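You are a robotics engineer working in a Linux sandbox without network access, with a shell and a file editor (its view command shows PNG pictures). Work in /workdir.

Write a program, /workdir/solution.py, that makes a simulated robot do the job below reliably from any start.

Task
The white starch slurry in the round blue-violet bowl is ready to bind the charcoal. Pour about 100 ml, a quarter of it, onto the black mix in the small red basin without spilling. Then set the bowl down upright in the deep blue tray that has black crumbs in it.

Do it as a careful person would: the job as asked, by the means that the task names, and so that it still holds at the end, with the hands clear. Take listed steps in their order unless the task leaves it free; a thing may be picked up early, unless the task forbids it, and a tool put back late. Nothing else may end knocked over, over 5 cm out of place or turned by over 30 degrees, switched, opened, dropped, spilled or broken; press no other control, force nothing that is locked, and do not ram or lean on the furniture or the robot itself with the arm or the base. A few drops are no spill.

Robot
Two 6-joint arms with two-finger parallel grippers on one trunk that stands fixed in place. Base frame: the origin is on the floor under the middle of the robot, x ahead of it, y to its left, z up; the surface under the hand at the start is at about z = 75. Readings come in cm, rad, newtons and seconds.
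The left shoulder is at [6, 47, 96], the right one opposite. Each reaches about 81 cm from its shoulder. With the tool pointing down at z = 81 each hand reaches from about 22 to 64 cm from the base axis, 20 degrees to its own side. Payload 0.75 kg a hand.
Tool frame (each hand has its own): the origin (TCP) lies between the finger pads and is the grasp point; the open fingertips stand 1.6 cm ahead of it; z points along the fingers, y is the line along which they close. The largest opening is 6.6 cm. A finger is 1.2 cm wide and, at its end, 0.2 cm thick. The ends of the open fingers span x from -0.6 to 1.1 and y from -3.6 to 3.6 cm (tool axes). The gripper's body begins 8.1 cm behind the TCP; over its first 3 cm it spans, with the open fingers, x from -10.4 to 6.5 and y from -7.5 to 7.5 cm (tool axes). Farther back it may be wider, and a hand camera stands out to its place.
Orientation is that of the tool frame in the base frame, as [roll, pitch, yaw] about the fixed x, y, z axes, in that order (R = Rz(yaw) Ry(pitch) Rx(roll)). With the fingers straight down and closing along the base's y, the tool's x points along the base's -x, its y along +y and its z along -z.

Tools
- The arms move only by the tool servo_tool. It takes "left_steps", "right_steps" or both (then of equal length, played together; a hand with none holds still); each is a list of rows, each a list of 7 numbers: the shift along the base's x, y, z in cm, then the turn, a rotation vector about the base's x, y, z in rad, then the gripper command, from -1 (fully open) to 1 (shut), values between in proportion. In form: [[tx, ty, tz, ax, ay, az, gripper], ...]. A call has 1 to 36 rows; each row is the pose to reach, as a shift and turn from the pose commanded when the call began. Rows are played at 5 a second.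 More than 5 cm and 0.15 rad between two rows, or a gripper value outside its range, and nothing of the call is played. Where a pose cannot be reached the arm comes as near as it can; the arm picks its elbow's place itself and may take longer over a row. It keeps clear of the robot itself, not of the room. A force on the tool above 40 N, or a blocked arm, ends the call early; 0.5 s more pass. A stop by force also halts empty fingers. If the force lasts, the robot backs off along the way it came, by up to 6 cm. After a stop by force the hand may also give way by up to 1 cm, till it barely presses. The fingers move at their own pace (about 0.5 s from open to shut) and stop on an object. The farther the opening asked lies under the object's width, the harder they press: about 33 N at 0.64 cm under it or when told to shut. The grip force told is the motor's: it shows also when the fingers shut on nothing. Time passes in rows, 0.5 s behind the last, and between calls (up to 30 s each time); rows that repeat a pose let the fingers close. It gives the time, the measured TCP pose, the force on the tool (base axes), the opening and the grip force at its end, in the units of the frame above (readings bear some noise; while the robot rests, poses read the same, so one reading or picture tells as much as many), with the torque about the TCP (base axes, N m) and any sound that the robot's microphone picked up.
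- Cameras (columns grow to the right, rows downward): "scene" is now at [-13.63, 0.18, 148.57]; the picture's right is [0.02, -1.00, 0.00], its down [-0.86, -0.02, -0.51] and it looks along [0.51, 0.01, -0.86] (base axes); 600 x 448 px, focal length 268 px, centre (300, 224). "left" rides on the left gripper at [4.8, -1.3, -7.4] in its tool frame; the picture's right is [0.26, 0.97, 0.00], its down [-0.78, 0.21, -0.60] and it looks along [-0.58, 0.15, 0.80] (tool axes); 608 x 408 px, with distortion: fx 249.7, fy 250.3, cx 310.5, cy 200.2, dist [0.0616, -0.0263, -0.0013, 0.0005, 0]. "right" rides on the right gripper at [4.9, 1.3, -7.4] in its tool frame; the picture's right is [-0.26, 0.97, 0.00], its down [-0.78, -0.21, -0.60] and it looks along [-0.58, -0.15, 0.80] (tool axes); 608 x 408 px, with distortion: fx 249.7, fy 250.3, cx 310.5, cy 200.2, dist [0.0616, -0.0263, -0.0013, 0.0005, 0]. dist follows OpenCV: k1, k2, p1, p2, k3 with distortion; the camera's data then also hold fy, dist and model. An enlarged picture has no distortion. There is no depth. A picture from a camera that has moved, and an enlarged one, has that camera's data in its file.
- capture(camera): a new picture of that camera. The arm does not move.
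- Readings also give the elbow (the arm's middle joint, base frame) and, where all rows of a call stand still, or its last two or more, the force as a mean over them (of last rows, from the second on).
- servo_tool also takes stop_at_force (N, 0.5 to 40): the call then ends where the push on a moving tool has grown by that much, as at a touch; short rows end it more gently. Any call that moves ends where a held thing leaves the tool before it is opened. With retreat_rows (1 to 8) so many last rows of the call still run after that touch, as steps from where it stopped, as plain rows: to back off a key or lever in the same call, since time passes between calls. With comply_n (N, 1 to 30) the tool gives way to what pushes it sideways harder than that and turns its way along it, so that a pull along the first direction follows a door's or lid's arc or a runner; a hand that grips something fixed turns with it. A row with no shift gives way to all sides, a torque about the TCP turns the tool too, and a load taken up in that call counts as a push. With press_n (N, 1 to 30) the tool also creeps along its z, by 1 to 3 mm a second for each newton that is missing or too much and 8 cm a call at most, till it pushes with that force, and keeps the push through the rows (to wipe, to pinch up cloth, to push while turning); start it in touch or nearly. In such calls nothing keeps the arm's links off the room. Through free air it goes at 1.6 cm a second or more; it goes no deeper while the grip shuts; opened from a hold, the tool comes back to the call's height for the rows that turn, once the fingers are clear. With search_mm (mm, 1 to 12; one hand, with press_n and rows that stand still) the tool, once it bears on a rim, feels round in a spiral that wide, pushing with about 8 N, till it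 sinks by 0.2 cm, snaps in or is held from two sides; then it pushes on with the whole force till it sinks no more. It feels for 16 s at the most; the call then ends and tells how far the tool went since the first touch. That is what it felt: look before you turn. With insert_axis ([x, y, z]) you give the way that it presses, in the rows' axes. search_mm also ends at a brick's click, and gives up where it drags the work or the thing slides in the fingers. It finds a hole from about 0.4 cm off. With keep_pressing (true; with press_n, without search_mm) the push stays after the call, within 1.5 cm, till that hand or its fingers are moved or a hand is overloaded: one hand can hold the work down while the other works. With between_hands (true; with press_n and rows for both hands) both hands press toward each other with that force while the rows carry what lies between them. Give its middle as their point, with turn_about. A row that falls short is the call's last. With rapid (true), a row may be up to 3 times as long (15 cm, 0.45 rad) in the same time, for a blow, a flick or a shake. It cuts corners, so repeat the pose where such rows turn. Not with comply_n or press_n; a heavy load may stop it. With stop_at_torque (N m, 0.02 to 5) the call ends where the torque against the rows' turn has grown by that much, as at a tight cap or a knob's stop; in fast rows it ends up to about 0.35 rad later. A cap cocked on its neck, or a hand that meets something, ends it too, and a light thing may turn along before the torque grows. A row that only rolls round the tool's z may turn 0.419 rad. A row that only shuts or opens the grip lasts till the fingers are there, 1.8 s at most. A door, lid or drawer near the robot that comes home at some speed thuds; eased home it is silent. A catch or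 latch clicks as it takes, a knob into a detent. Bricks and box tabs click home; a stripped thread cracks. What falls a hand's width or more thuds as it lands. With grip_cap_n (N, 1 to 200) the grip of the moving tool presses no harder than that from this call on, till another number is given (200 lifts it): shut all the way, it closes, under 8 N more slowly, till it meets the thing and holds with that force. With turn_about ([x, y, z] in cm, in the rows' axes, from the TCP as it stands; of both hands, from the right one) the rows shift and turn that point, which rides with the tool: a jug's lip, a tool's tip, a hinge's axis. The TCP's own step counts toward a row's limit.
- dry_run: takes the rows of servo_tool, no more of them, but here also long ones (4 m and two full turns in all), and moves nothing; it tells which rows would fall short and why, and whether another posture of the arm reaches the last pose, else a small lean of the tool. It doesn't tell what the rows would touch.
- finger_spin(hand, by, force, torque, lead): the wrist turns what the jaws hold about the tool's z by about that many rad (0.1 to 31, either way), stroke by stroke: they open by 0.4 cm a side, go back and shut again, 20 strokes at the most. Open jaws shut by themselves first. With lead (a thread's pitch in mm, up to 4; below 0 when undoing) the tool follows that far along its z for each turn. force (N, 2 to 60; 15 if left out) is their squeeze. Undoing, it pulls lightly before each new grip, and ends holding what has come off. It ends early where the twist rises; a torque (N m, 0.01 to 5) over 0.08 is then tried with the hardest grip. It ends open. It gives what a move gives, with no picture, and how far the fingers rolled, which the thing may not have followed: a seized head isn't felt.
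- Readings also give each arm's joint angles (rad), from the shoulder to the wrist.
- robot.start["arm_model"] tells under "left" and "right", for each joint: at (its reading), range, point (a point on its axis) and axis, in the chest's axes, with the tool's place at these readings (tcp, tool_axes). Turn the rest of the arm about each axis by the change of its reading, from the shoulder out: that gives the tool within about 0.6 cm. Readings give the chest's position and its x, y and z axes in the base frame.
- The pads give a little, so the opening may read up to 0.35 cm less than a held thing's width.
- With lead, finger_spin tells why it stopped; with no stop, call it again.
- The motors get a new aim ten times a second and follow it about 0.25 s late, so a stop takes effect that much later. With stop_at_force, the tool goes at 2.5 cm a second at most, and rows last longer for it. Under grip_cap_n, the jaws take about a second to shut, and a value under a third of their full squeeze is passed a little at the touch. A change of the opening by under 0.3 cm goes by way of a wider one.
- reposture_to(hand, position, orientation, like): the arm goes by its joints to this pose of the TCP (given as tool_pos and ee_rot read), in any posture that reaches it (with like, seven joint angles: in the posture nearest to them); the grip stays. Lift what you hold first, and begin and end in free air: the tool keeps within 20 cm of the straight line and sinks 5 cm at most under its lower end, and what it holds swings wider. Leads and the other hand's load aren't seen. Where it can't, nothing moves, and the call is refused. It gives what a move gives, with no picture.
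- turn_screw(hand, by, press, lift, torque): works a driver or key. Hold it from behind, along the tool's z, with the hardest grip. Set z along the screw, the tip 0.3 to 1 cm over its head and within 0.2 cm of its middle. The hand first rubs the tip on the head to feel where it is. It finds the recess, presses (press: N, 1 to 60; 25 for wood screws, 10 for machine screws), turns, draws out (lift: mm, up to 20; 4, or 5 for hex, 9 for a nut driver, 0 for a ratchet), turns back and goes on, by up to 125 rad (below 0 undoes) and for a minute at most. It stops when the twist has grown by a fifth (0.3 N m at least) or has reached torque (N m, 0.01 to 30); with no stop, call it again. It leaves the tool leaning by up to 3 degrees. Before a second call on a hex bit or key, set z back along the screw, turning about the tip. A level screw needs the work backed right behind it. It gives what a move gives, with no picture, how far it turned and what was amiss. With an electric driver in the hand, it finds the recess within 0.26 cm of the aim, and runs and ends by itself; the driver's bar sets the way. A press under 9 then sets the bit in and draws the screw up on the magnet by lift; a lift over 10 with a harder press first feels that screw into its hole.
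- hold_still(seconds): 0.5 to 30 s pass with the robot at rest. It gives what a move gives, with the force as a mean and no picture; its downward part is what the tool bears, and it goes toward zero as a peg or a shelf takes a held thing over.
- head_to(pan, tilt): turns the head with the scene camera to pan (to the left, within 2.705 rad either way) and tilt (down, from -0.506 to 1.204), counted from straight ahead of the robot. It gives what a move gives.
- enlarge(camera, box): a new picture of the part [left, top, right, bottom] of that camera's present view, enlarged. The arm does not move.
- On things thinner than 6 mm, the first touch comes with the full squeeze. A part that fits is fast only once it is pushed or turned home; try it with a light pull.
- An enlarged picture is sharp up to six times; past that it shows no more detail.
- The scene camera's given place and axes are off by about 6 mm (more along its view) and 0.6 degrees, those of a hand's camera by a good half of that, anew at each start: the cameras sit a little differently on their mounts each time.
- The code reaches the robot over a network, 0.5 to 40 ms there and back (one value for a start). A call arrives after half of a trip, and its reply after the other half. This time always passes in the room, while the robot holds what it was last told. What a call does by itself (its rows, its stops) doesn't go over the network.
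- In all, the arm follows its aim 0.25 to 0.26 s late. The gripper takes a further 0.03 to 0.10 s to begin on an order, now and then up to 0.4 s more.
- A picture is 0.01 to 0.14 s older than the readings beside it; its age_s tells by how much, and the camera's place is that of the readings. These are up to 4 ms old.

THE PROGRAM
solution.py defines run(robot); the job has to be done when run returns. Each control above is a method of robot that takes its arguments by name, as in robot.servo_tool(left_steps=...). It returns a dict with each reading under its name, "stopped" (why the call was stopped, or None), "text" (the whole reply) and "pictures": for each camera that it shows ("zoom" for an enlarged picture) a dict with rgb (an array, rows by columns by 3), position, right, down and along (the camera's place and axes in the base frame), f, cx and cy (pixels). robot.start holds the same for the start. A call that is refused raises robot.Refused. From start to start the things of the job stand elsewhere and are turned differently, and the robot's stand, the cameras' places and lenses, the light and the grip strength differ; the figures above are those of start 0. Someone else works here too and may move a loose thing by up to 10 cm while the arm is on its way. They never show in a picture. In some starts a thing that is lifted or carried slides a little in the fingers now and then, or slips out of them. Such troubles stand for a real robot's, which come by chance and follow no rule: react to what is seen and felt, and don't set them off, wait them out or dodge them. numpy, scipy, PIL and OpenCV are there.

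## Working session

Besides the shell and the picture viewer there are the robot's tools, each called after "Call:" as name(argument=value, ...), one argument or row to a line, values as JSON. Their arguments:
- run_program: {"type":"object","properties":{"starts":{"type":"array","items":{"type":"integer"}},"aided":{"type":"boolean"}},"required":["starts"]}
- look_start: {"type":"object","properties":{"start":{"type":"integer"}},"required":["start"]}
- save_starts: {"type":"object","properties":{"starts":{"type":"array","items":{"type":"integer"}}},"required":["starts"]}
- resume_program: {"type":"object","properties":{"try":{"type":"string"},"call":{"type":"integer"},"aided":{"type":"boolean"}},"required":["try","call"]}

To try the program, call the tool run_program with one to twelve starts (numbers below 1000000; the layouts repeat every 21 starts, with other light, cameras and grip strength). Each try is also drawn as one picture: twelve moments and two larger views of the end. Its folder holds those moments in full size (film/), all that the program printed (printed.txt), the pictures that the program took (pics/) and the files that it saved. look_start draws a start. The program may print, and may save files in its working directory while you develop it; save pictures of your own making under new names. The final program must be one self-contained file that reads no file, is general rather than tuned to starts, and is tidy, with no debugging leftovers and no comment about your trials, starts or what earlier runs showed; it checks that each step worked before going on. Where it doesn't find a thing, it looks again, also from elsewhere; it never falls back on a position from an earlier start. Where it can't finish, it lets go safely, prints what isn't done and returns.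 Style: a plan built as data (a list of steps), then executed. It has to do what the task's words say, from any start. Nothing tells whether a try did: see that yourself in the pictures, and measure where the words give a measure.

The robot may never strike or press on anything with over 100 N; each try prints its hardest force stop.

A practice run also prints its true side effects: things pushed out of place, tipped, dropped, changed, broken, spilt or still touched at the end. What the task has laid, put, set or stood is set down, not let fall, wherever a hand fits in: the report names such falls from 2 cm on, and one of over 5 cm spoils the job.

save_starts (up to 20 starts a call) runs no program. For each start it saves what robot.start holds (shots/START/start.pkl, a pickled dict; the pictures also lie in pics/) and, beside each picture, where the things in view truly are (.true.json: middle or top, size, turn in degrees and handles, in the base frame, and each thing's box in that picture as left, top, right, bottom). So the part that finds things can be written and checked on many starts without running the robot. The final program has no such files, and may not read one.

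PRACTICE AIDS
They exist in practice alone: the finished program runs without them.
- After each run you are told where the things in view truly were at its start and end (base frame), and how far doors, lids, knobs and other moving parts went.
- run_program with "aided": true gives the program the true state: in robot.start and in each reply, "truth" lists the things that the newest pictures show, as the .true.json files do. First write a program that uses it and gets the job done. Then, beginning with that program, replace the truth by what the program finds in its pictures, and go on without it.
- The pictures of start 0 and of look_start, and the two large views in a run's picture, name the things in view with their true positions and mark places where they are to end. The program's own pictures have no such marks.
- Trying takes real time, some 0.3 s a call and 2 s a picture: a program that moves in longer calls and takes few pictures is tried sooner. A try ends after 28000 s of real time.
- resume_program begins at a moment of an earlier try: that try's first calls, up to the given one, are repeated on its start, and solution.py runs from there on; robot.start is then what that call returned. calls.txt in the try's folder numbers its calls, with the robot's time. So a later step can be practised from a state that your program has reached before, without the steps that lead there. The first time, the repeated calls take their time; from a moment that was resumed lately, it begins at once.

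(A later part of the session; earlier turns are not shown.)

```bash
cd /workdir && cat src/d_job.py
```

```text
# ---------------------------------------------------------------- the job

FULL_ML, DOSE_ML, SHORT_ML = 400.0, 100.0, 12.0
HANDS = {"left": FINGERS_DOWN, "right": FINGERS_DOWN @ turn("z", 180)}
# Tool poses in the bowl's frame: deep on the wall with the fingers along it, and where the hand looks from.
GRIPS = {side: frame([0, 8.6, -5.0], turn("x", -20) @ hand) for side, hand in HANDS.items()}
LOOKOUTS = {side: frame([0, 13.0, 5.5], turn("x", -25) @ hand) for side, hand in HANDS.items()}
AJAR, RELEASE = 4.6, 3.2                          # finger openings on the way to the rim and off it
HOLDING_WIDTH = (0.25, 1.6)
CARRY_HEIGHT = 10.5                               # of the bowl's foot above the table: it clears the basin
POUR_HEAD, POUR_SECONDS = 0.14, 8.0               # the slurry stands this high over the lip when it stops running
HEAD_POSES = [(0.0, 0.9), (0.3, 0.8), (-0.3, 0.8), (0.0, 1.15)]

Pour = namedtuple("Pour", "aim way")


def back(pose, distance):
    """A tool pose drawn back along the fingers."""
    return pose @ frame([0, 0, -distance])


def raised(pose, height):
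    return frame(height * UP) @ pose


def apart(a, b):
    """Level distance between points."""
    return np.linalg.norm((np.asarray(a) - b)[..., :2], axis=-1)


def upright(centre, way, height=0.0):
    """The bowl standing level with its foot this far above the table, gripped on the side `way`."""
    return facing([centre[0], centre[1], TABLE + RIM_HEIGHT + height], UP, way)


def tipped(basin, pour, tilt):
    """The bowl tilted over the basin; from upright over its middle, the lip draws back to the aim."""
    rotation = facing(basin[:3, 3], UP, pour.way)[:3, :3] @ turn("x", tilt)
    lip, foot = np.array([0, -RIM_RADIUS - RIM_TUBE, 0]), np.array([0, -FOOT_RADIUS, -RIM_HEIGHT])
    centre = basin[:3, 3] + pour.aim + pour.way * (1.5 - 0.25 * max(30 - tilt, 0)) - rotation @ lip
    centre[2] = TABLE + CARRY_HEIGHT - (rotation @ foot)[2]
    return frame(centre, rotation)


def brimming_tilt(volume):
    """The tilt at which the bowl keeps just this much."""
    tilts = np.arange(70.0, 30.0, -0.5)
    kept = [slurry_volume(t, RIM_TUBE + POUR_HEAD - RIM_RADIUS * np.sin(np.radians(t))) for t in tilts]
    return float(np.interp(volume, kept, tilts))


def hand_points(opening):
    """Points on the fingers' backs and the gripper's body, in the tool frame."""
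    fingers = [[x, side * (opening / 2 + thick), z] for side in (1, -1) for x in (-1, 1)
               for thick, z in ((0.3, 1.6), (1.2, 0), (2.1, -1.5), (3, -3), (3.7, -4.5), (3.7, -6.5))]
    body = [[x, y, -8.1] for x in np.linspace(-10.4, 6.5, 8) for y in np.linspace(-7.5, 7.5, 7)]
    return np.array(fingers + body)


def rim_gap(points, outline, pose):
    rim = place(pose, outline.points)
    return np.linalg.norm(points[:, None] - rim[None], axis=-1).min() - outline.tube


class Job:
    """What is known of the table, and the steps that work on it."""

    def __init__(self, robot):
        self.body = Body(robot)
        self.bowl = self.basin = self.tray = self.pipe = None
        self.rest = None                    # where the bowl last stood
        self.arm = None                     # the arm that is at the bowl
        self.grip = None                    # its tool's pose in the bowl's frame, while it holds the bowl
        self.pour = None                    # how the bowl is tipped over the basin
        self.full = None                    # the first reading of the level, in ml
        self.poured, self.steepest, self.pours = 0.0, 0.0, 0

    # ---- looking

    def survey(self):
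        """With the hands out of the way, find all things and read the slurry's level."""
        self.park()
        for pan, tilt in HEAD_POSES:
            self.body.robot.head_to(pan=pan, tilt=tilt)
            missing = [name for name, find in (("bowl", self.find_bowl), ("basin", self.find_basin),
                                               ("tray", self.find_tray)) if not find()]
            if not missing:
                return
        raise Trouble("not found: " + ", ".join(missing))

    def find_bowl(self):
        """Find the bowl standing upright. At the first sight, its rim also trues up the scene camera."""
        guess = spot_bowl(self.body.overview())
        if guess.seen < 0.3:
            return False
        view = self.body.close_up(guess.pose[:3, 3] - UP, 11.5)
        bowl, seen = track_bowl(view, guess.pose)
        level = measure_slurry(view, bowl) if seen > 0.7 and tilt_of(bowl) < 12 else None
        if level is None:
            return False
        if self.full is None:
            self.full, true = level, upright(bowl[:3, 3], bowl[:3, 1])
            note("mount", np.degrees(bowl[:2, 2]), true[2, 3] - bowl[2, 3])
            self.body.mount, bowl = np.linalg.inv(view.camera) @ true @ np.linalg.inv(bowl) @ view.camera, true
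        self.bowl, self.rest, self.poured = bowl, bowl[:3, 3], self.full - level
        note("level", level, self.poured, bowl[:3, 3], tilt_of(bowl))
        return True

    def find_basin(self):
        guess = spot_basin(self.body.overview())
        return guess.seen > 0.45 and self.check_basin(guess.pose)

    def check_basin(self, guess):
        basin, seen = track_basin(self.body.close_up(guess[:3, 3], 12), guess)
        note("basin", basin[:3, 3], seen)
        if seen > 0.4:
            self.basin = basin
        return seen > 0.4

    def find_tray(self):
        guess = spot_tray(self.body.overview())
        return guess.seen > 0.35 and self.check_tray(guess.pose)

    def check_tray(self, guess):
        """Fit the tray near a guess. The pipe, where it is hidden, keeps its place in the tray."""
        view = self.body.close_up(guess[:3, 3], 21)
        tray, seen = track_tray(view, guess)
        if seen < 0.35:
            note("tray unseen", seen)
            return False
        if self.tray is not None and tray[:3, 0] @ self.tray[:3, 0] < 0:
            tray = tray @ frame(rotation=turn("z", 180))
        pipe = spot_pipe(view, tray)
        note("tray", tray[:3, 3], seen, "pipe", pipe.pose[:3, 3], pipe.seen)
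        if pipe.seen > 0.35:
            self.pipe = pipe.pose[:3, 3]
        elif self.pipe is not None:
            self.pipe = place(tray @ np.linalg.inv(self.tray), self.pipe)
        self.tray = tray
        return True

    def check_bowl_stayed(self):
        bowl, seen = track_bowl(self.body.close_up(self.rest, 14), self.bowl)
        note("stayed", bowl[:3, 3] - self.rest, seen)
        if seen < 0.3 or apart(bowl[:3, 3], self.rest) > 0.7:
            raise Trouble("the bowl is no longer where it stood")

    def holding(self):
        return self.grip is not None and HOLDING_WIDTH[0] < self.arm.width < HOLDING_WIDTH[1]

    def held_bowl(self):
        """Where the bowl is by the arm's readings."""
        if not self.holding():
            raise Trouble("the fingers do not hold the rim")
        return self.arm.pose @ np.linalg.inv(self.grip)

    def see_held_bowl(self):
        """Measure where the bowl is, and with that how it lies in the hand."""
        guess, tool = self.held_bowl(), self.arm.pose
        view = self.body.close_up(guess[:3, 3], 14)
        for span in (3.0, 7.0):
            bowl, seen = track_bowl(view, guess, span)
            if seen > 0.3:
                self.bowl = facing(bowl[:3, 3], bowl[:3, 2], tool[:3, 3] - bowl[:3, 3])
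                self.grip = np.linalg.inv(self.bowl) @ tool
                note("held", self.bowl[:3, 3], "tilt", tilt_of(self.bowl), "seen", seen, "grip", self.grip[1:3, 3], np.degrees(difference(GRIPS[self.arm.side], self.grip)[1]), "w", self.arm.width)
                return
        raise Trouble("the bowl is not to be seen in the hand")

    def check_grip(self):
        """See that the bowl sits in the fingers as it should."""
        self.see_held_bowl()
        shift, spin = difference(GRIPS[self.arm.side], self.grip)
        if np.linalg.norm(shift) > 2.5 or np.degrees(np.linalg.norm(spin[:2])) > 18:
            raise Trouble("the bowl hangs badly in the fingers")

    def in_tray(self):
        middle = place(np.linalg.inv(self.tray), self.bowl[:3, 3])
        return box_distance(middle, TRAY_FLOOR_HALF, 2.0) < 1.5 - FOOT_RADIUS and tilt_of(self.bowl) < 4

    # ---- choosing

    def hand_room(self, tool, opening):
        """Least gap between the hand and the other things, at the rim and on the way there."""
        points = np.vstack([place(back(tool, d), hand_points(opening)) for d in (0, 2, 4)])
        gaps = [rim_gap(points, BASIN_RIM, self.basin), rim_gap(points, TRAY_RIM, self.tray)]
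        if self.pipe is not None:
            gaps.append(np.hypot(np.maximum(apart(points, self.pipe) - PIPE_RADIUS, 0),
                                 np.maximum(points[:, 2] - self.pipe[2], 0)).min())
        return min(gaps)

    def stance_cost(self, arm, bowl, opening):
        """How awkward it is to hold the bowl at this place; inf if it can't be done."""
        tool = bowl @ GRIPS[arm.side]
        room = self.hand_room(tool, opening)
        angles = arm.posture(tool) if room > 0.8 else None
        path = None if angles is None else arm.trace([tool, back(tool, 10), raised(tool, 17)], angles)
        if path is None:
            return np.inf
        elbow, wrist = np.min(path, axis=0)[[2, 4]]
        to_camera = unit((self.body.scene["position"] - bowl[:3, 3]) * [1, 1, 0])
        return (2 * max(3 - room, 0) + 3 * max(1.0 - elbow, 0) + 6 * max(0.55 - wrist, 0) + 0.5 * abs(angles[3])
                + max(abs(angles[5]) - 1.2, 0) + 3 * max(bowl[:3, 1] @ to_camera, 0) ** 2)

    def ways(self, arm, centre, opening, floor=0.0):
        """The sides that the bowl can be held by at this place, the best first."""
        ways = [heading(a) for a in range(0, 360, 10)]
        costs = np.array([self.stance_cost(arm, upright(centre, way, floor), opening) for way in ways])
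        note("ways", [(10 * int(k), round(float(costs[k]), 2)) for k in np.argsort(costs)[:3]])
        return [ways[k] for k in np.argsort(costs) if costs[k] < np.inf]

    def choose_pour(self):
        """Tip across the scene camera's view if the arm allows; else more from the shoulder's side."""
        for short, bearing, bend in ((1, 90, 0.7), (1.5, 100, 0.6), (2, 110, 0.5), (2.5, 120, 0.4),
                                     (2.5, 135, 0.3), (3, 150, 0.15), (1, 75, 0.15)):
            pour = Pour(short * self.arm.homeward(self.basin), heading(bearing))
            tools = [tipped(self.basin, pour, tilt) @ self.grip for tilt in range(0, 51, 10)]
            first = self.arm.posture(tools[0])
            path = None if first is None else self.arm.trace(tools, first)
            if path is not None and min(angles[2] for angles in path) > bend:
                note("pour way", short, bearing)
                return pour
        raise Trouble("the basin is out of reach for pouring")

    def table_spot(self):
        """The place nearest to where the bowl stood that both hands reach, clear of basin and tray."""
        self.find_basin()
        self.find_tray()
        steps = np.arange(-50, 50.1, 1.0)
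        spots = self.rest + np.array([[x, y, 0] for x in steps for y in steps])
        room = np.minimum(apart(spots, self.basin[:3, 3]) - BASIN_RADIUS,
                          box_distance(place(np.linalg.inv(self.tray), spots), TRAY_HALF, TRAY_CORNER)) - RIM_RADIUS
        off_middle = np.maximum(box_distance(spots - [43.5, 4, 0], np.array([10, 9]), 0), 0)
        return spots[np.argmin(apart(spots, self.rest) + 10 * np.maximum(3.5 - room, 0) + 3 * off_middle)], 0.0

    def tray_spot(self):
        """The place in the tray that leaves the bowl most room between the walls and the pipe."""
        if not (self.find_tray() or self.check_tray(self.tray)):
            raise Trouble("the tray is not to be seen")
        local = np.array([[x, y, 0] for x in np.arange(-10, 10.01, 0.1) for y in np.arange(-5, 5.01, 0.1)])
        spots = place(self.tray, local)
        room = -box_distance(local, TRAY_FLOOR_HALF, 2.0) - FOOT_RADIUS
        if self.pipe is not None:
            room = np.minimum(room, apart(spots, self.pipe) - PIPE_RADIUS - RIM_RADIUS - RIM_TUBE)
        best = np.argmax(room - 0.02 * np.linalg.norm(local, axis=1))
        if room[best] < 0:
            raise Trouble("there is no room for the bowl in the tray")
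        note("spot", spots[best], local[best], room[best])
        return spots[best], self.tray[2, 3] - TRAY_HEIGHT + TRAY_FLOOR - TABLE

    # ---- taking and carrying

    def park(self):
        goals = {arm: arm.posture(frame([16, 62 * arm.sign, 106], FINGERS_DOWN)) for arm in self.body.arms.values()}
        goals = {arm: goal for arm, goal in goals.items() if np.abs(goal - arm.angles).max() > 0.15}
        if goals:
            self.body.swing(goals)

    def take(self, side):
        """Bring the open fingers over the rim, line them up by the hand's camera and shut them."""
        arm, body, grip = self.body.arms[side], self.body, GRIPS[side]
        ways = self.ways(arm, self.rest, AJAR)
        if not ways:
            raise Trouble(f"the {side} hand can't get at the bowl")
        bowl = facing(self.rest, UP, ways[0])
        self.arm, arm.opening = arm, WIDEST
        body.swing({arm: arm.posture(raised(bowl @ grip, 17))})
        body.move(arm, bowl @ LOOKOUTS[side], 10)
        self.check_bowl_stayed()
        near, seen = track_bowl(body.hand_view(arm), bowl, 4.5)
        note("hand sees", near[:3, 3] - bowl[:3, 3], np.degrees(near[:2, 2]), seen)
        if seen < 0.25 or tilt_of(near) > 12:
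            raise Trouble("the hand's camera does not find the bowl")
        tool = facing(near[:3, 3], near[:3, 2], ways[0]) @ grip
        arm.opening = AJAR
        body.move(arm, back(tool, 8.2), 8)
        self.check_bowl_stayed()
        body.move(arm, tool, 5)
        body.move(arm, tool, 5)
        body.set_fingers(arm, 2.0, 0, 0)
        self.grip = grip
        self.check_grip()

    def lift(self):
        """Raise the bowl a little and see that it came along."""
        level = facing(self.bowl[:3, 3], UP, self.bowl[:3, 1])
        self.carry(raised(level, 4.5), 4)
        self.check_grip()
        if self.bowl[2, 3] - level[2, 3] < 1.0:
            raise Trouble("the bowl did not come up")

    def carry(self, bowl, speed):
        """Move the held bowl straight to a pose."""
        self.body.follow(self.arm, [pose @ self.grip for pose in line(self.held_bowl(), bowl, speed)])

    def carry_over(self, centre, ways):
        """Rise above the things on the way, then go level to a place, by the first of the sides that the arm can."""
        here, height = self.held_bowl(), CARRY_HEIGHT
        passing = np.linspace(here[:3, 3], centre, 30)
        if self.pipe is not None and apart(passing, self.pipe).min() < RIM_RADIUS + PIPE_RADIUS + 4:
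            height = PIPE_TOP + 2
        if here[2, 3] < TABLE + RIM_HEIGHT + height - 1.5:
            self.carry(upright(here[:3, 3], here[:3, 1], height), 7)
            self.see_held_bowl()
        for way in ways:
            tools = [pose @ self.grip for pose in line(self.held_bowl(), upright(centre, way, height), 9)]
            if self.arm.trace(tools, self.arm.angles) is not None:
                self.body.follow(self.arm, tools)
                self.see_held_bowl()
                return
        raise Trouble(f"the {self.arm.side} arm can't carry the bowl there")

    def set_down(self, spot):
        """Take the bowl over the place that `spot` finds and let it down by stages, setting it right at each."""
        for _ in range(4):
            centre, floor = spot()
            if apart(self.held_bowl()[:3, 3], centre) < 2.5:
                break
            self.carry_over(centre, self.ways(self.arm, centre, RELEASE, floor))
        else:
            raise Trouble("the bowl does not get over its place")
        way = self.bowl[:3, 1]
        for height in (7.0, 3.0, 1.2):
            for _ in range(3 * (self.bowl[2, 3] > TABLE + RIM_HEIGHT + floor + height)):
                self.carry(upright(centre, way, floor + height), 5)
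                self.see_held_bowl()
                if apart(self.bowl[:3, 3], centre) < 0.25 + 0.1 * height:
                    break
        for _ in range(3):
            self.carry(upright(centre, way, floor - 1.2), 2.5)
            self.see_held_bowl()
            if self.bowl[2, 3] < TABLE + RIM_HEIGHT + floor + 0.5 and tilt_of(self.bowl) < 3:
                return
        raise Trouble("the bowl does not come to stand")

    def put_on_table(self):
        self.set_down(self.table_spot)

    def put_in_tray(self):
        self.set_down(self.tray_spot)

    def let_go(self):
        """Open the fingers and draw them up off the rim."""
        arm, self.arm, self.grip = self.arm, None, None
        self.body.set_fingers(arm, max(arm.opening, 1.6), max(arm.opening, RELEASE))
        if arm.pose[2, 3] < TABLE + 16:
            self.body.move(arm, back(arm.pose, 10), 6)
        if arm.pose[2, 3] < TABLE + 20:
            self.body.move(arm, frame((TABLE + 22 - arm.pose[2, 3]) * (UP + 0.5 * arm.homeward(arm.pose))) @ arm.pose, 12)

    def sink_by_feel(self):
        """Without the cameras: bring the bowl level over where it last stood and lower it till it stands."""
        here = self.held_bowl()
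        self.carry(facing(here[:3, 3], UP, here[:3, 1]), 5)
        for height, speed in ((here[2, 3] - TABLE - RIM_HEIGHT, 8), (2.0, 5), (-1.0, 2.5)):
            self.carry(upright(self.rest, here[:3, 1], height), speed)

    # ---- pouring

    def tip(self, tilt, rate):
        """Tilt the bowl over the basin at a rate in degrees a second, from wherever it now is."""
        start = tilt_of(self.held_bowl())
        shift, spin = difference(tipped(self.basin, self.pour, start) @ self.grip, self.arm.pose)
        tools = []
        for share in ease(max(5 * abs(tilt - start) / rate, 5 * np.linalg.norm(shift) / 5) + 2):
            tool = tipped(self.basin, self.pour, start + share * (tilt - start)) @ self.grip
            tools.append(frame(tool[:3, 3] + (1 - share) * shift,
                               Rotation.from_rotvec((1 - share) * spin).as_matrix() @ tool[:3, :3]))
        self.body.follow(self.arm, tools)
        self.see_held_bowl()

    def bring_to_basin(self):
        if not self.find_basin():
            raise Trouble("the basin is not to be seen")
        pour = self.choose_pour()
        self.carry_over(tipped(self.basin, pour, 0)[:3, 3], [pour.way])
        self.check_grip()
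        self.pour = pour

    def aim_lip(self):
        """Tilt to just short of running over, with the lip seen to be over the mix."""
        self.tip(28, 12)
        ready = brimming_tilt(FULL_ML - self.poured) - 4
        for _ in range(5):
            before = self.basin
            if not (self.find_basin() or self.check_basin(before)):
                raise Trouble("the basin is not to be seen under the bowl")
            if apart(self.basin[:3, 3], before[:3, 3]) > 2:
                self.pour = self.choose_pour()
                self.tip(28, 6)
            elif (tilt_of(self.bowl) < ready - 3
                  or apart(self.bowl[:3, 3], tipped(self.basin, self.pour, tilt_of(self.bowl))[:3, 3]) > 1):
                self.tip(ready, 6)
            else:
                return self.check_grip()
        raise Trouble("the lip does not get over the mix")

    def dose(self):
        """Tilt until the bowl can keep only what is to stay in it, and let the rest run."""
        goal = brimming_tilt(FULL_ML - DOSE_ML)
        if self.poured > SHORT_ML:
            goal += min(self.steepest - brimming_tilt(FULL_ML - self.poured), 1.5)
        note("goal", goal)
        self.pours += 1
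        self.tip(goal - 1, 2)
        waited = 0.0
        for _ in range(12):
            tilt = tilt_of(self.bowl)
            self.steepest = max(self.steepest, tilt)
            if waited >= POUR_SECONDS or tilt > goal + 1:
                break
            if tilt < goal - 0.2:
                self.tip(goal, 1)
            else:
                self.body.wait(POUR_SECONDS / 4)
                waited += POUR_SECONDS / 4
                self.see_held_bowl()

    def right_bowl(self):
        """Tilt back till the flow stops, let the last drops fall, and bring the bowl level."""
        if self.pour is not None:
            if tilt_of(self.held_bowl()) > 34:
                self.tip(32, 10)
                self.body.wait(1.5)
            self.tip(0, 12)
        self.pour = None
```

```bash
cd /workdir && cat src/b_vision.py src/e_plan.py src/z_dev.py
```

```text
# ---------------------------------------------------------------- pictures

Outline = namedtuple("Outline", "points along tube")
Sighting = namedtuple("Sighting", "pose seen")
AROUND = np.array([heading(a) for a in range(0, 360, 3)])


def circle(radius, tube):
    return Outline(radius * AROUND, np.cross(UP, AROUND), tube)


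def rounded_rectangle(half, corner, tube):
    points, outward = [], []
    for quarter in range(4):
        out, along = heading(90 * quarter), heading(90 * quarter + 90)
        reach, length = half[quarter % 2], half[1 - quarter % 2] - corner
        for s in np.arange(-length, length, 0.9):
            points.append(reach * out + s * along)
            outward.append(out)
        for a in (15, 45, 75):
            outward.append(heading(90 * quarter + a))
            points.append((reach - corner) * out + length * along + corner * outward[-1])
    return Outline(np.array(points), np.cross(UP, outward), tube)


BOWL_RIM = circle(RIM_RADIUS, RIM_TUBE)
BASIN_RIM = circle(BASIN_RADIUS, BASIN_TUBE)
TRAY_RIM = rounded_rectangle(TRAY_HALF, TRAY_CORNER, TRAY_TUBE)


class View:
    """A picture, its camera, and maps of the colours that tell the things apart."""

    def __init__(self, picture, mount=np.eye(4)):
        axes = Rotation.from_matrix([picture["right"], picture["down"], picture["along"]]).as_matrix()
        self.camera = frame(picture["position"], axes.T) @ mount
        self.eye, self.axes = self.camera[:3, 3], self.camera[:3, :3].T
        self.focal = np.array([picture["f"], picture.get("fy", picture["f"])])
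        self.centre = np.array([picture["cx"], picture["cy"]])
        self.distortion = picture.get("dist", np.zeros(5))
        r, g, b = cv2.split(np.asarray(picture["rgb"], np.float32))
        self.size = np.array(r.shape[::-1])
        blue = b - np.maximum(r, g)
        self.violet = np.maximum(blue - 2.5 * np.maximum(g - r - 0.06 * b, 0), 0)
        self.azure = np.maximum(np.minimum(b - 2 * r, 3 * (g - r)), 0)
        self.grey = np.minimum(np.minimum(r, g), b)
        self.pale = 255 * np.clip(1 - blue / (b + 20), 0, 1)
        self.red = 255 * np.clip((r - 1.25 * g) / (0.3 * r + 3), 0, 1) * (r > 1.3 * b)
        self.neutral = (255 - self.red) * (blue < 0.3 * b + 5)
        self.dim = -60 * np.log(0.25 * r + 0.75 * g + 8)

    def project(self, points):
        d = (np.asarray(points) - self.eye) @ self.axes.T
        x, y = np.moveaxis(d[..., :2] / np.maximum(d[..., 2:], 0.5), -1, 0)
        k1, k2, p1, p2, k3 = self.distortion
        r2 = np.minimum(x * x + y * y, 2.5)
        k = 1 + r2 * (k1 + r2 * (k2 + r2 * k3))
        return np.stack([x * k + 2 * p1 * x * y + p2 * (r2 + 2 * x * x),
                         y * k + 2 * p2 * x * y + p1 * (r2 + 2 * y * y)], -1) * self.focal + self.centre

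    def sample(self, image, points):
        """Values of a map at a 2-D array of points; NaN outside the picture."""
        uv = (self.project(points) - 0.5).astype(np.float32)
        return cv2.remap(image, uv[..., 0], uv[..., 1], cv2.INTER_LINEAR,
                         borderMode=cv2.BORDER_CONSTANT, borderValue=np.nan)

    def pixel(self, point):
        """Size of a pixel at this point."""
        return np.linalg.norm(point - self.eye) / self.focal[0]

    def silhouette(self, outline, pose):
        """Outer edge of a tubular rim as seen from here, and the directions across that edge."""
        points = place(pose, outline.points)
        across = unit(np.cross(points - self.eye, outline.along @ pose[:3, :3].T))
        across *= np.sign(np.sum(across * (points - pose[:3, 3])))
        return points + outline.tube * across, across

    def edges(self, image, points, across, reach, least):
        """Offsets across the outline to where the map falls most steeply, and which are clear."""
        blur = max(0.08, 0.8 * self.pixel(points.mean(axis=0)), reach / 8)
        step = blur / 2
        offsets = np.arange(-reach - 2 * step, reach + 2.5 * step, step)
        profile = self.sample(image, points[:, None] + offsets[:, None] * across[:, None])
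        fall = np.nan_to_num(-5 * gaussian_filter1d(profile, 2, axis=1, order=1, mode="nearest"))
        best = np.argmax((fall * (1 - 0.4 * (offsets / reach) ** 2))[:, 1:-1], axis=1) + 1
        before, peak, after = (fall[np.arange(len(points)), best + k] for k in (-1, 0, 1))
        fine = np.clip(0.5 * (before - after) / np.minimum(before - 2 * peak + after, -1e-6), -1, 1)
        return offsets[best] + step * fine, (peak > least) & (peak >= before) & (peak >= after)

    def contrast(self, image, points, across, width, cap):
        """How well the map falls across each of several outlines, from 0 to 1."""
        fall = self.sample(image, points - width * across) - self.sample(image, points + width * across)
        return np.clip(np.nan_to_num(fall) / cap, -0.3, 1).mean(axis=-1)

    def plan(self, image, xs, ys, height):
        """The map as it lies on a level plane."""
        grid = np.stack(np.broadcast_arrays(xs[:, None], ys[None, :], height), -1)
        return np.nan_to_num(self.sample(image, grid))


def fit_outline(view, image, outline, pose, free, reaches=(1.2, 0.6, 0.3), least=20):
    """Move an outline onto the edges of a map. free: which of x, y, z and the three turns may change."""
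    free, seen = list(free), 0.0
    for reach in reaches:
        reach = max(reach, 2.5 * view.pixel(pose[:3, 3]))
        points, across = view.silhouette(outline, pose)
        offsets, clear = view.edges(image, points, across, reach, least)
        if clear.sum() < 15:
            return Sighting(pose, 0.0)
        arms = (points - pose[:3, 3]) @ pose[:3, :3]
        slopes = np.hstack([across, np.cross(arms, across @ pose[:3, :3]) / 10])[clear][:, free]
        fit = least_squares(lambda x: np.r_[slopes @ x - offsets[clear], 0.02 * x], np.zeros(len(free)),
                            loss="cauchy", f_scale=0.15 * reach)
        change = np.zeros(6)
        change[free] = fit.x
        pose = frame(pose[:3, 3] + change[:3], pose[:3, :3] @ Rotation.from_rotvec(change[3:] / 10).as_matrix())
        seen = np.sum(np.abs(fit.fun[:-len(free)]) < 0.3 * reach) / len(points)
    return Sighting(pose, seen)


def slide_onto(view, image, outline, pose, span, cap, level=False):
    """Slide an outline, level or else across the line of sight, to where it matches best."""
    points, across = view.silhouette(outline, pose)
    plane = facing(pose[:3, 3], UP if level else unit(pose[:3, 3] - view.eye), view.axes[0])
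    steps = np.arange(-span, span + 0.01, 0.3)
    shifts = (steps[:, None, None] * plane[:3, 0] + steps[None, :, None] * plane[:3, 1]).reshape(-1, 3)
    score = view.contrast(image, points[::2] + shifts[:, None], across[::2], 0.3, cap)
    return frame(shifts[np.argmax(score)]) @ pose


def track_bowl(view, guess, span=3.0):
    """Fit the bowl's place and tilt near a guess."""
    guess = slide_onto(view, view.violet, BOWL_RIM, guess, span, 80)
    return fit_outline(view, view.violet, BOWL_RIM, guess, range(5), (1.6, 1.0, 0.6, 0.3, 0.3))


def measure_slurry(view, bowl):
    """Millilitres in the standing bowl, from the slurry's edge on the far wall; None if it is unclear."""
    def shore(depth):
        return place(bowl, np.interp(depth, WALL_DEPTH, WALL_RADIUS) * AROUND - depth * UP)

    across = view.silhouette(BOWL_RIM, frame(-7.5 * UP) @ bowl)[1]
    inward = np.linalg.inv(bowl)
    local, eye = place(inward, shore(7.5)), place(inward, view.eye)
    exits = local + (eye - local) * (local[:, 2] / (local[:, 2] - eye[2]))[:, None]
    shown = np.linalg.norm(exits, axis=1) < RIM_RADIUS - 1.6
    depths = np.arange(5.0, 9.0, 0.1)
    depth = depths[np.argmax(view.contrast(view.pale, np.array([shore(d)[shown] for d in depths]), across[shown], 0.15, 120))]
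    for _ in range(3):
        offsets, clear = view.edges(view.pale, shore(depth), across, 0.35, 30)
        rate = np.sum((shore(depth - 0.1) - shore(depth)) * across, axis=1) / 0.1
        use = shown & clear & (rate > 0.4)
        if use.sum() < 15:
            return None
        depth -= np.median(offsets[use] / rate[use])
    return slurry_volume(0, -depth)


CELL = 0.5
TABLE_XS, TABLE_YS = np.arange(5, 95, CELL), np.arange(-85, 75, CELL)


def band_mean(plan, half, corner, low, high, yaw=0.0, cell=CELL):
    """Mean of a plan over a band from low to high outside a rounded rectangle, at every place."""
    n = int((np.hypot(*half) + high) / cell) + 1
    steps = cell * np.arange(-n, n + 1)
    grid = np.stack(np.meshgrid(steps, steps, indexing="ij"), -1) @ turn("z", yaw)[:2, :2]
    distance = box_distance(grid, half, corner)
    kernel = ((distance >= low) & (distance <= high)).astype(np.float32)
    return cv2.filter2D(plan.astype(np.float32), -1, kernel / kernel.sum(), borderType=cv2.BORDER_CONSTANT)


def ring_mean(plan, inner, outer, cell=CELL):
    return band_mean(plan, np.array([inner, inner]), inner, 0, outer - inner, cell=cell)


def peak(score, xs, ys, height, yaw=0.0):
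    i, j = np.unravel_index(np.argmax(score), score.shape)
    return Sighting(frame([xs[i], ys[j], height], turn("z", yaw)), float(score[i, j]))


def spot_bowl(view):
    """A violet ring with white inside it, anywhere on the table."""
    height = TABLE + RIM_HEIGHT
    violet = np.minimum(view.plan(view.violet, TABLE_XS, TABLE_YS, height) / 90, 1)
    white = ring_mean(view.plan(view.grey, TABLE_XS, TABLE_YS, TABLE + 2.5) > 100, 0.1, 7)
    ring = ring_mean(violet, 9.8, 11.0) - ring_mean(violet, 11.9, 13.0)
    return peak(ring * np.minimum(0.5 + white, 1), TABLE_XS, TABLE_YS, height)


def spot_basin(view):
    """A black or grey patch of the mix's size with red all round it, inside a rim darker than the table."""
    neutral, red = (view.plan(image, TABLE_XS, TABLE_YS, TABLE + MIX_HEIGHT) / 255 for image in (view.neutral, view.red))
    score = ring_mean(neutral, 0.1, 4.5) * ring_mean(red, 7.0, 9.0) ** 2
    mix = peak(score, TABLE_XS, TABLE_YS, TABLE + BASIN_HEIGHT)
    return Sighting(slide_onto(view, view.dim, BASIN_RIM, mix.pose, 3.0, 15, level=True), mix.seen)


def spot_tray(view):
    """A large azure rectangle at any turn."""
    height = TABLE + TRAY_HEIGHT
    azure = np.minimum(view.plan(view.azure, TABLE_XS, TABLE_YS, height) / 70, 1)
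    return max((peak(band_mean(azure, TRAY_HALF, TRAY_CORNER, -1.5, 0, yaw)
                     - band_mean(azure, TRAY_HALF, TRAY_CORNER, 1, 2.5, yaw), TABLE_XS, TABLE_YS, height, yaw)
                for yaw in range(0, 180, 5)), key=lambda sighting: sighting.seen)


def track_basin(view, guess, span=3.0):
    guess = slide_onto(view, view.dim, BASIN_RIM, guess, span, 15, level=True)
    return fit_outline(view, view.dim, BASIN_RIM, guess, (0, 1), (0.5, 0.3), 6)


def track_tray(view, guess):
    return fit_outline(view, view.azure, TRAY_RIM, guess, (0, 1, 2, 5), (2.0, 1.2, 0.6, 0.4))


def spot_pipe(view, tray):
    """The thin bright ring of the pipe's upper end, standing somewhere in the tray."""
    cell, height = 0.1, tray[2, 3] - TRAY_HEIGHT + PIPE_TOP
    xs, ys = (tray[k, 3] + np.arange(-21, 21, cell) for k in (0, 1))
    grey = view.plan(view.grey, xs, ys, height)
    ridge = np.minimum(cv2.morphologyEx(grey, cv2.MORPH_TOPHAT, np.ones((7, 7))) / 35, 1)
    beside = np.maximum(ring_mean(ridge, 1.2, 1.55, cell), ring_mean(ridge, 2.4, 2.75, cell))
    score = ring_mean(ridge, 1.87, 2.07, cell) - beside
    grid = np.stack(np.broadcast_arrays(xs[:, None], ys[None, :], height), -1)
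    inside = box_distance(place(np.linalg.inv(tray), grid), TRAY_FLOOR_HALF, 1.0) < 0
    return peak(score * inside, xs, ys, height)


# ---------------------------------------------------------------- the plan

Step = namedtuple("Step", "what action arguments", defaults=[()])

LOOK = [Step("look over the table", Job.survey)]
LET_GO = [Step("let go", Job.let_go)] + LOOK
PUT_BACK = [Step("right the bowl", Job.right_bowl),
            Step("put the bowl back on the table", Job.put_on_table)] + LET_GO
POUR = [Step("grip the rim with the left hand", Job.take, ("left",)),
        Step("lift the bowl", Job.lift),
        Step("carry it to the basin", Job.bring_to_basin),
        Step("aim the lip at the mix", Job.aim_lip),
        Step("pour", Job.dose)] + PUT_BACK
STOW = [Step("grip the rim with the right hand", Job.take, ("right",)),
        Step("lift the bowl", Job.lift),
        Step("set the bowl in the tray", Job.put_in_tray)] + LET_GO
PUT_BACK_BY_FEEL = [Step("lower the bowl by feel", Job.sink_by_feel)] + LET_GO

MOST_POURS, MOST_TROUBLES = 4, 8


def next_steps(job):
    """What is still to do, by the last look over the table."""
    if job.poured < DOSE_ML - SHORT_ML and job.pours < MOST_POURS and not job.in_tray():
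        return POUR
    return [] if job.in_tray() else STOW


def way_out(job, failed):
    """The steps that free the hands after a plan has failed."""
    if job.holding() and failed is not PUT_BACK_BY_FEEL:
        return PUT_BACK_BY_FEEL if failed is PUT_BACK else PUT_BACK
    return LOOK if job.arm is None else LET_GO


def report(job):
    if job.poured < DOSE_ML - 2 * SHORT_ML or job.poured > DOSE_ML + 2 * SHORT_ML:
        print(f"Not done: about {job.poured:.0f} ml have left the bowl, not {DOSE_ML:.0f} ml.")
    elif job.bowl is not None and job.tray is not None and job.in_tray():
        print(f"Done: about {job.poured:.0f} ml poured, and the bowl stands in the tray.")
    if job.bowl is None or job.tray is None or not job.in_tray():
        print("Not done: the bowl does not stand in the tray.")


def run(robot):
    job, plan, troubles = Job(robot), LOOK, 0
    while plan:
        for step in plan:
            note("==", step.what)
            try:
                step.action(job, *step.arguments)
            except (Trouble, robot.Refused) as trouble:
                print(f"Could not {step.what}: {trouble}.")
                note("TROUBLE", str(trouble))
                troubles += 1
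                plan = way_out(job, plan) if troubles < MOST_TROUBLES or job.arm is not None else []
                break
        else:
            plan = next_steps(job) if troubles < MOST_TROUBLES else []
    report(job)




# ---- development harness
import pickle as _pk, traceback as _tb, builtins as _bi
_log = open("notes.txt", "w")
_state = dict(t=0.0, n=0, truth={}, pics=[])
def note(*a):
    f = lambda v: np.array2string(np.asarray(v, float), precision=2, suppress_small=True, separator=",") if isinstance(v, (np.ndarray, float, np.floating)) else str(v)
    extra = ""
    if a[0] == "==": _state["step"] = a[1]
    b = _state["truth"].get("purple mixing bowl")
    if a[0] in ("held", "level") and b: extra = f" || true {b['centre']} tilt {b['tilt']}"
    _log.write(f"{_state['t']:6.1f} #{_state['n']} " + " ".join(map(f, a)) + extra + "\n"); _log.flush()
class _Spy:
    def __init__(s, r): s._r = r; s.start = r.start; s.Refused = r.Refused
    def __getattr__(s, k):
        def call(**kw):
            o = getattr(s._r, k)(**kw); _state["n"] += 1; _state["t"] = o.get("time_s", _state["t"])
            for t in o.get("truth") or []: _state["truth"][t["name"]] = t
            if o.get("stopped"): note("STOPPED", o["stopped"])
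            if "sound" in o.get("text", "") or "heard" in o.get("text", ""): note("SOUND", [l for l in o["text"].splitlines() if "sound" in l or "heard" in l])
            for c, p in o.get("pictures", {}).items(): _state["pics"].append(dict(n=_state["n"], t=_state["t"], cam=c, pic=p, truth=o.get("truth")))
            return o
        return call
_J = []
_moved = Arm.moved
def _spy_moved(s, command, reply):
    before = s.angles.copy(); _moved(s, command, reply); p = s.side + "_"
    _J.append(dict(n=_state["n"], t=reply["time_s"], side=s.side, before=before, q=s.angles.copy(), cmd=np.array(command), lead=s.lead.copy(), F=reply[p + "contact_force"], T=reply[p + "wrist_torque"], w=s.width, ff=reply[p + "finger_force"], opening=s.opening, stopped=reply["stopped"], bowl=_state["truth"].get("purple mixing bowl"), step=_state.get("step")))
    if s.opening == 0 and reply[p + "finger_force"] < 25: note("WEAK", reply[p + "finger_force"], s.width)
Arm.moved = _spy_moved
_run = run
def run(robot):
    try: _run(_Spy(robot))
    except Exception: note(_tb.format_exc()); print("CRASH", _tb.format_exc().splitlines()[-1])
    _pk.dump(dict(J=_J, start={k: v for k, v in robot.start.items() if k != "pictures"}), open("joints.pkl", "wb"))
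    _pk.dump(_state["pics"], open("pics.pkl", "wb"))
```

```bash
cd /workdir && cat x_slip.py sim.py && ls runs | tail -30 && ls runs/016*
```

```text
def run(robot):
    job = Job(robot)
    job.park(); robot.head_to(pan=0, tilt=0.9); job.find_bowl(); job.find_tray()
    T = _state["truth"]; job.basin = frame([*T["red basin"]["centre"][:2], 82.8])
    def state(tag):
        b = T["purple mixing bowl"]; a = job.arm; j = _J[-1]
        note(tag, "w", j["w"], "ff", j["ff"], "F", j["F"], round(float(np.linalg.norm(j["F"]))), "tcp", a.pose[:3, 3], b["centre"], b["tilt"], "rel", a.pose[:3, 3] - b["centre"])
        if a.width > 0.9 or a.width < 0.2: raise Trouble("slid")
    for rep in range(3):
        note("=====", rep)
        try:
            job.take("left"); arm = job.arm
            level = facing(job.bowl[:3, 3], UP, job.bowl[:3, 1])
            for k in range(12):
                job.body.follow(arm, [raised(arm.pose, 0.9)]); state("up")
                if T["purple mixing bowl"]["centre"][2] > 84: break
            home = arm.homeward(arm.pose); side = np.cross(UP, home)
            for d in (-1, 1, -1, 1):
                for k in range(4):
                    path = [arm.angles + np.array([d * 0.012, 0, 0, 0, 0, 0])]
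                    cmd = arm.commands(path)[:1]
                    arm.moved(cmd[-1], robot.servo_tool(left_steps=arm.rows(cmd))); state("side")
            for d in (1, -1):
                job.carry(frame(d * 4 * home + 4.5 * UP + (d < 0) * 4 * home) @ level, 2); state("radial")
            for h in (7, 4, 2):
                job.carry(raised(level, h), 2); state("vert")
        except Trouble as t:
            note("TROUBLE", t)
        try:
            job.see_held_bowl()
            job.carry(raised(level, -2), 2); job.see_held_bowl()
        except Trouble as t:
            note("TROUBLE", t)
        job.let_go()
        job.bowl = upright(T["purple mixing bowl"]["centre"], heading(90))
        job.body.overview()
        job.bowl = track_bowl(job.body.close_up(job.bowl[:3, 3], 14), job.bowl).pose; job.rest = job.bowl[:3, 3]


"""Kinematic dry run of the planner with true places in lieu of vision."""
import pickle,json,glob,sys,re
src=''.join(open(f'src/{f}.py').read() for f in ('a_head','b_vision','c_robot','d_job','e_plan'))
exec(src)
LOG=[]
def note(*a): LOG.append(a)
def layout(n):
    T={t['name']:t for t in json.load(open(glob.glob(f'shots/{n}/**/*scene*.true.json',recursive=True)[0]))['things']}
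    t=T['blue tray']; tray=frame([*t['top'][:2],TABLE+TRAY_HEIGHT],turn('z',t['yaw']))
    return frame([*T['purple mixing bowl']['centre'][:2],TABLE+RIM_HEIGHT]),frame([*T['red basin']['centre'][:2],TABLE+BASIN_HEIGHT]),tray
class Refused(Exception): pass
def simulate(n,seed=None):
    rng=np.random.default_rng(seed)
    start=pickle.load(open(f'shots/{n}/start.pkl','rb'))
    W=dict(zip(('bowl','basin','tray'),layout(n))); W.update(grip=None,ml=400,t=0,stats=[])
    if seed is not None:
        for _ in range(100):
            k=rng.choice(['bowl','basin','tray']); V=dict(W); V[k]=frame(rng.uniform(4,10)*heading(rng.uniform(0,360)))@W[k]
            if apart(V['bowl'][:3,3],V['basin'][:3,3])>21.5 and box_distance(place(np.linalg.inv(V['tray']),V['bowl'][:3,3]),TRAY_HALF,2.6)>12: W.update(V); W['moved']=(str(k),V[k][:2,3].round(0)); break
    class R: pass
    r=R(); r.start=start; r.Refused=Refused; r.head_to=lambda **k:None
    def play(s,paths):
        for arm,path in paths.items():
            path=np.array([arm.angles]+list(path)); poses=[arm.forward(q)[0] for q in path]
            st=max(np.linalg.norm(difference(a,b)[0]) for a,b in zip(poses,poses[1:])); sp=max(np.linalg.norm(difference(a,b)[1]) for a,b in zip(poses,poses[1:]))
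            step=[l[1] for l in LOG if l[0]=='=='][-1]
            W['stats'].append((step,arm.side,path[:,2].min(),path[:,4].min(),np.abs(path[:,5]).max(),np.abs(np.diff(path,axis=0)).max(),st,sp,min(place(p,hand_points(6.6))[:,2].min() for p in poses)))
            arm.angles=path[-1]; arm.pose=poses[-1]
            if W['grip'] is not None and arm.width<2:
                b=arm.pose@np.linalg.inv(W['grip']); floor=TABLE+RIM_HEIGHT+(0.4 if b[1,3]<-15 else 0)
                b[2,3]=max(b[2,3],floor); W['bowl']=b
                if tilt_of(b)>44: W['ml']=300
        W['t']+=len(path)/5+.9
    def set_fingers(s,arm,*o):
        arm.opening=o[-1]; arm.width=max(o[-1],.6)
        W['grip']=np.linalg.inv(W['bowl'])@arm.pose if o[-1]==0 else None
    Body.play=play; Body.set_fingers=set_fingers; Body.wait=lambda s,t:None
    Body.close_up=lambda s,*a:None; Body.hand_view=lambda s,a:None
    def fb(s):
        s.body.scene=start['pictures']['scene']; s.bowl=W['bowl']; s.rest=s.bowl[:3,3]; s.poured=400-W['ml']; return True
    def fba(s,*a): s.basin=W['basin']; return True
    def ft(s,*a): s.tray=W['tray']; s.pipe=place(s.tray,[-6.3,.45,6.5]); return True
    Job.find_bowl=fb; Job.find_basin=Job.check_basin=fba; Job.find_tray=Job.check_tray=ft
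    def tb(view,guess,span=3):
        e=Rotation.from_rotvec(np.radians(rng.normal(0,1.5,3))).as_matrix() if span==4.5 else np.eye(3)
        return Sighting(frame(W['bowl'][:3,3],e@W['bowl'][:3,:3]),1)
    globals()['track_bowl']=tb
    LOG.clear(); run(r)
    S=W['stats']
    print(n,W.get('moved',''),'t',round(W['t']),'elbow %.2f wrist %.2f roll %.2f dq %.3f step %.1f spin %.3f'%(min(s[2] for s in S),min(s[3] for s in S),*[max(s[k] for s in S) for k in (4,5,6,7)]),'swingz %.1f'%min(s[8] for s in S if s[0].startswith('look')),[l[1][0] if l[0]=='ways' else l[1:] for l in LOG if l[0] in('ways','pour way')])
if __name__=='__main__':
    for n in range(21): simulate(n,None if len(sys.argv)<2 else int(sys.argv[1])*100+n)
010_start11
010_start12
010_start2
010_start3
010_start5
010_start6
010_start7
010_start8
010_start9
011_start4
012_start0
012_start3
012_start4
012_start8
013_start3
013_start4
013_start8
014_start3
015_start1
015_start11
015_start2
015_start3
015_start6
015_start8
016_start1
016_start11
016_start2
016_start3
016_start6
016_start8
runs/016_start1:
calls.txt
film
film.png
joints.pkl
notes.txt
pics
pics.pkl
printed.txt
solution.py

runs/016_start11:
calls.txt
film
film.png
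joints.pkl
notes.txt
pics
pics.pkl
printed.txt
solution.py

runs/016_start2:
calls.txt
film
film.png
joints.pkl
notes.txt
pics
pics.pkl
printed.txt
solution.py

runs/016_start3:
calls.txt
film
film.png
joints.pkl
notes.txt
pics
pics.pkl
printed.txt
solution.py

runs/016_start6:
calls.txt
film
film.png
joints.pkl
notes.txt
pics
pics.pkl
printed.txt
solution.py

runs/016_start8:
calls.txt
film
film.png
joints.pkl
notes.txt
pics
pics.pkl
printed.txt
solution.py
```

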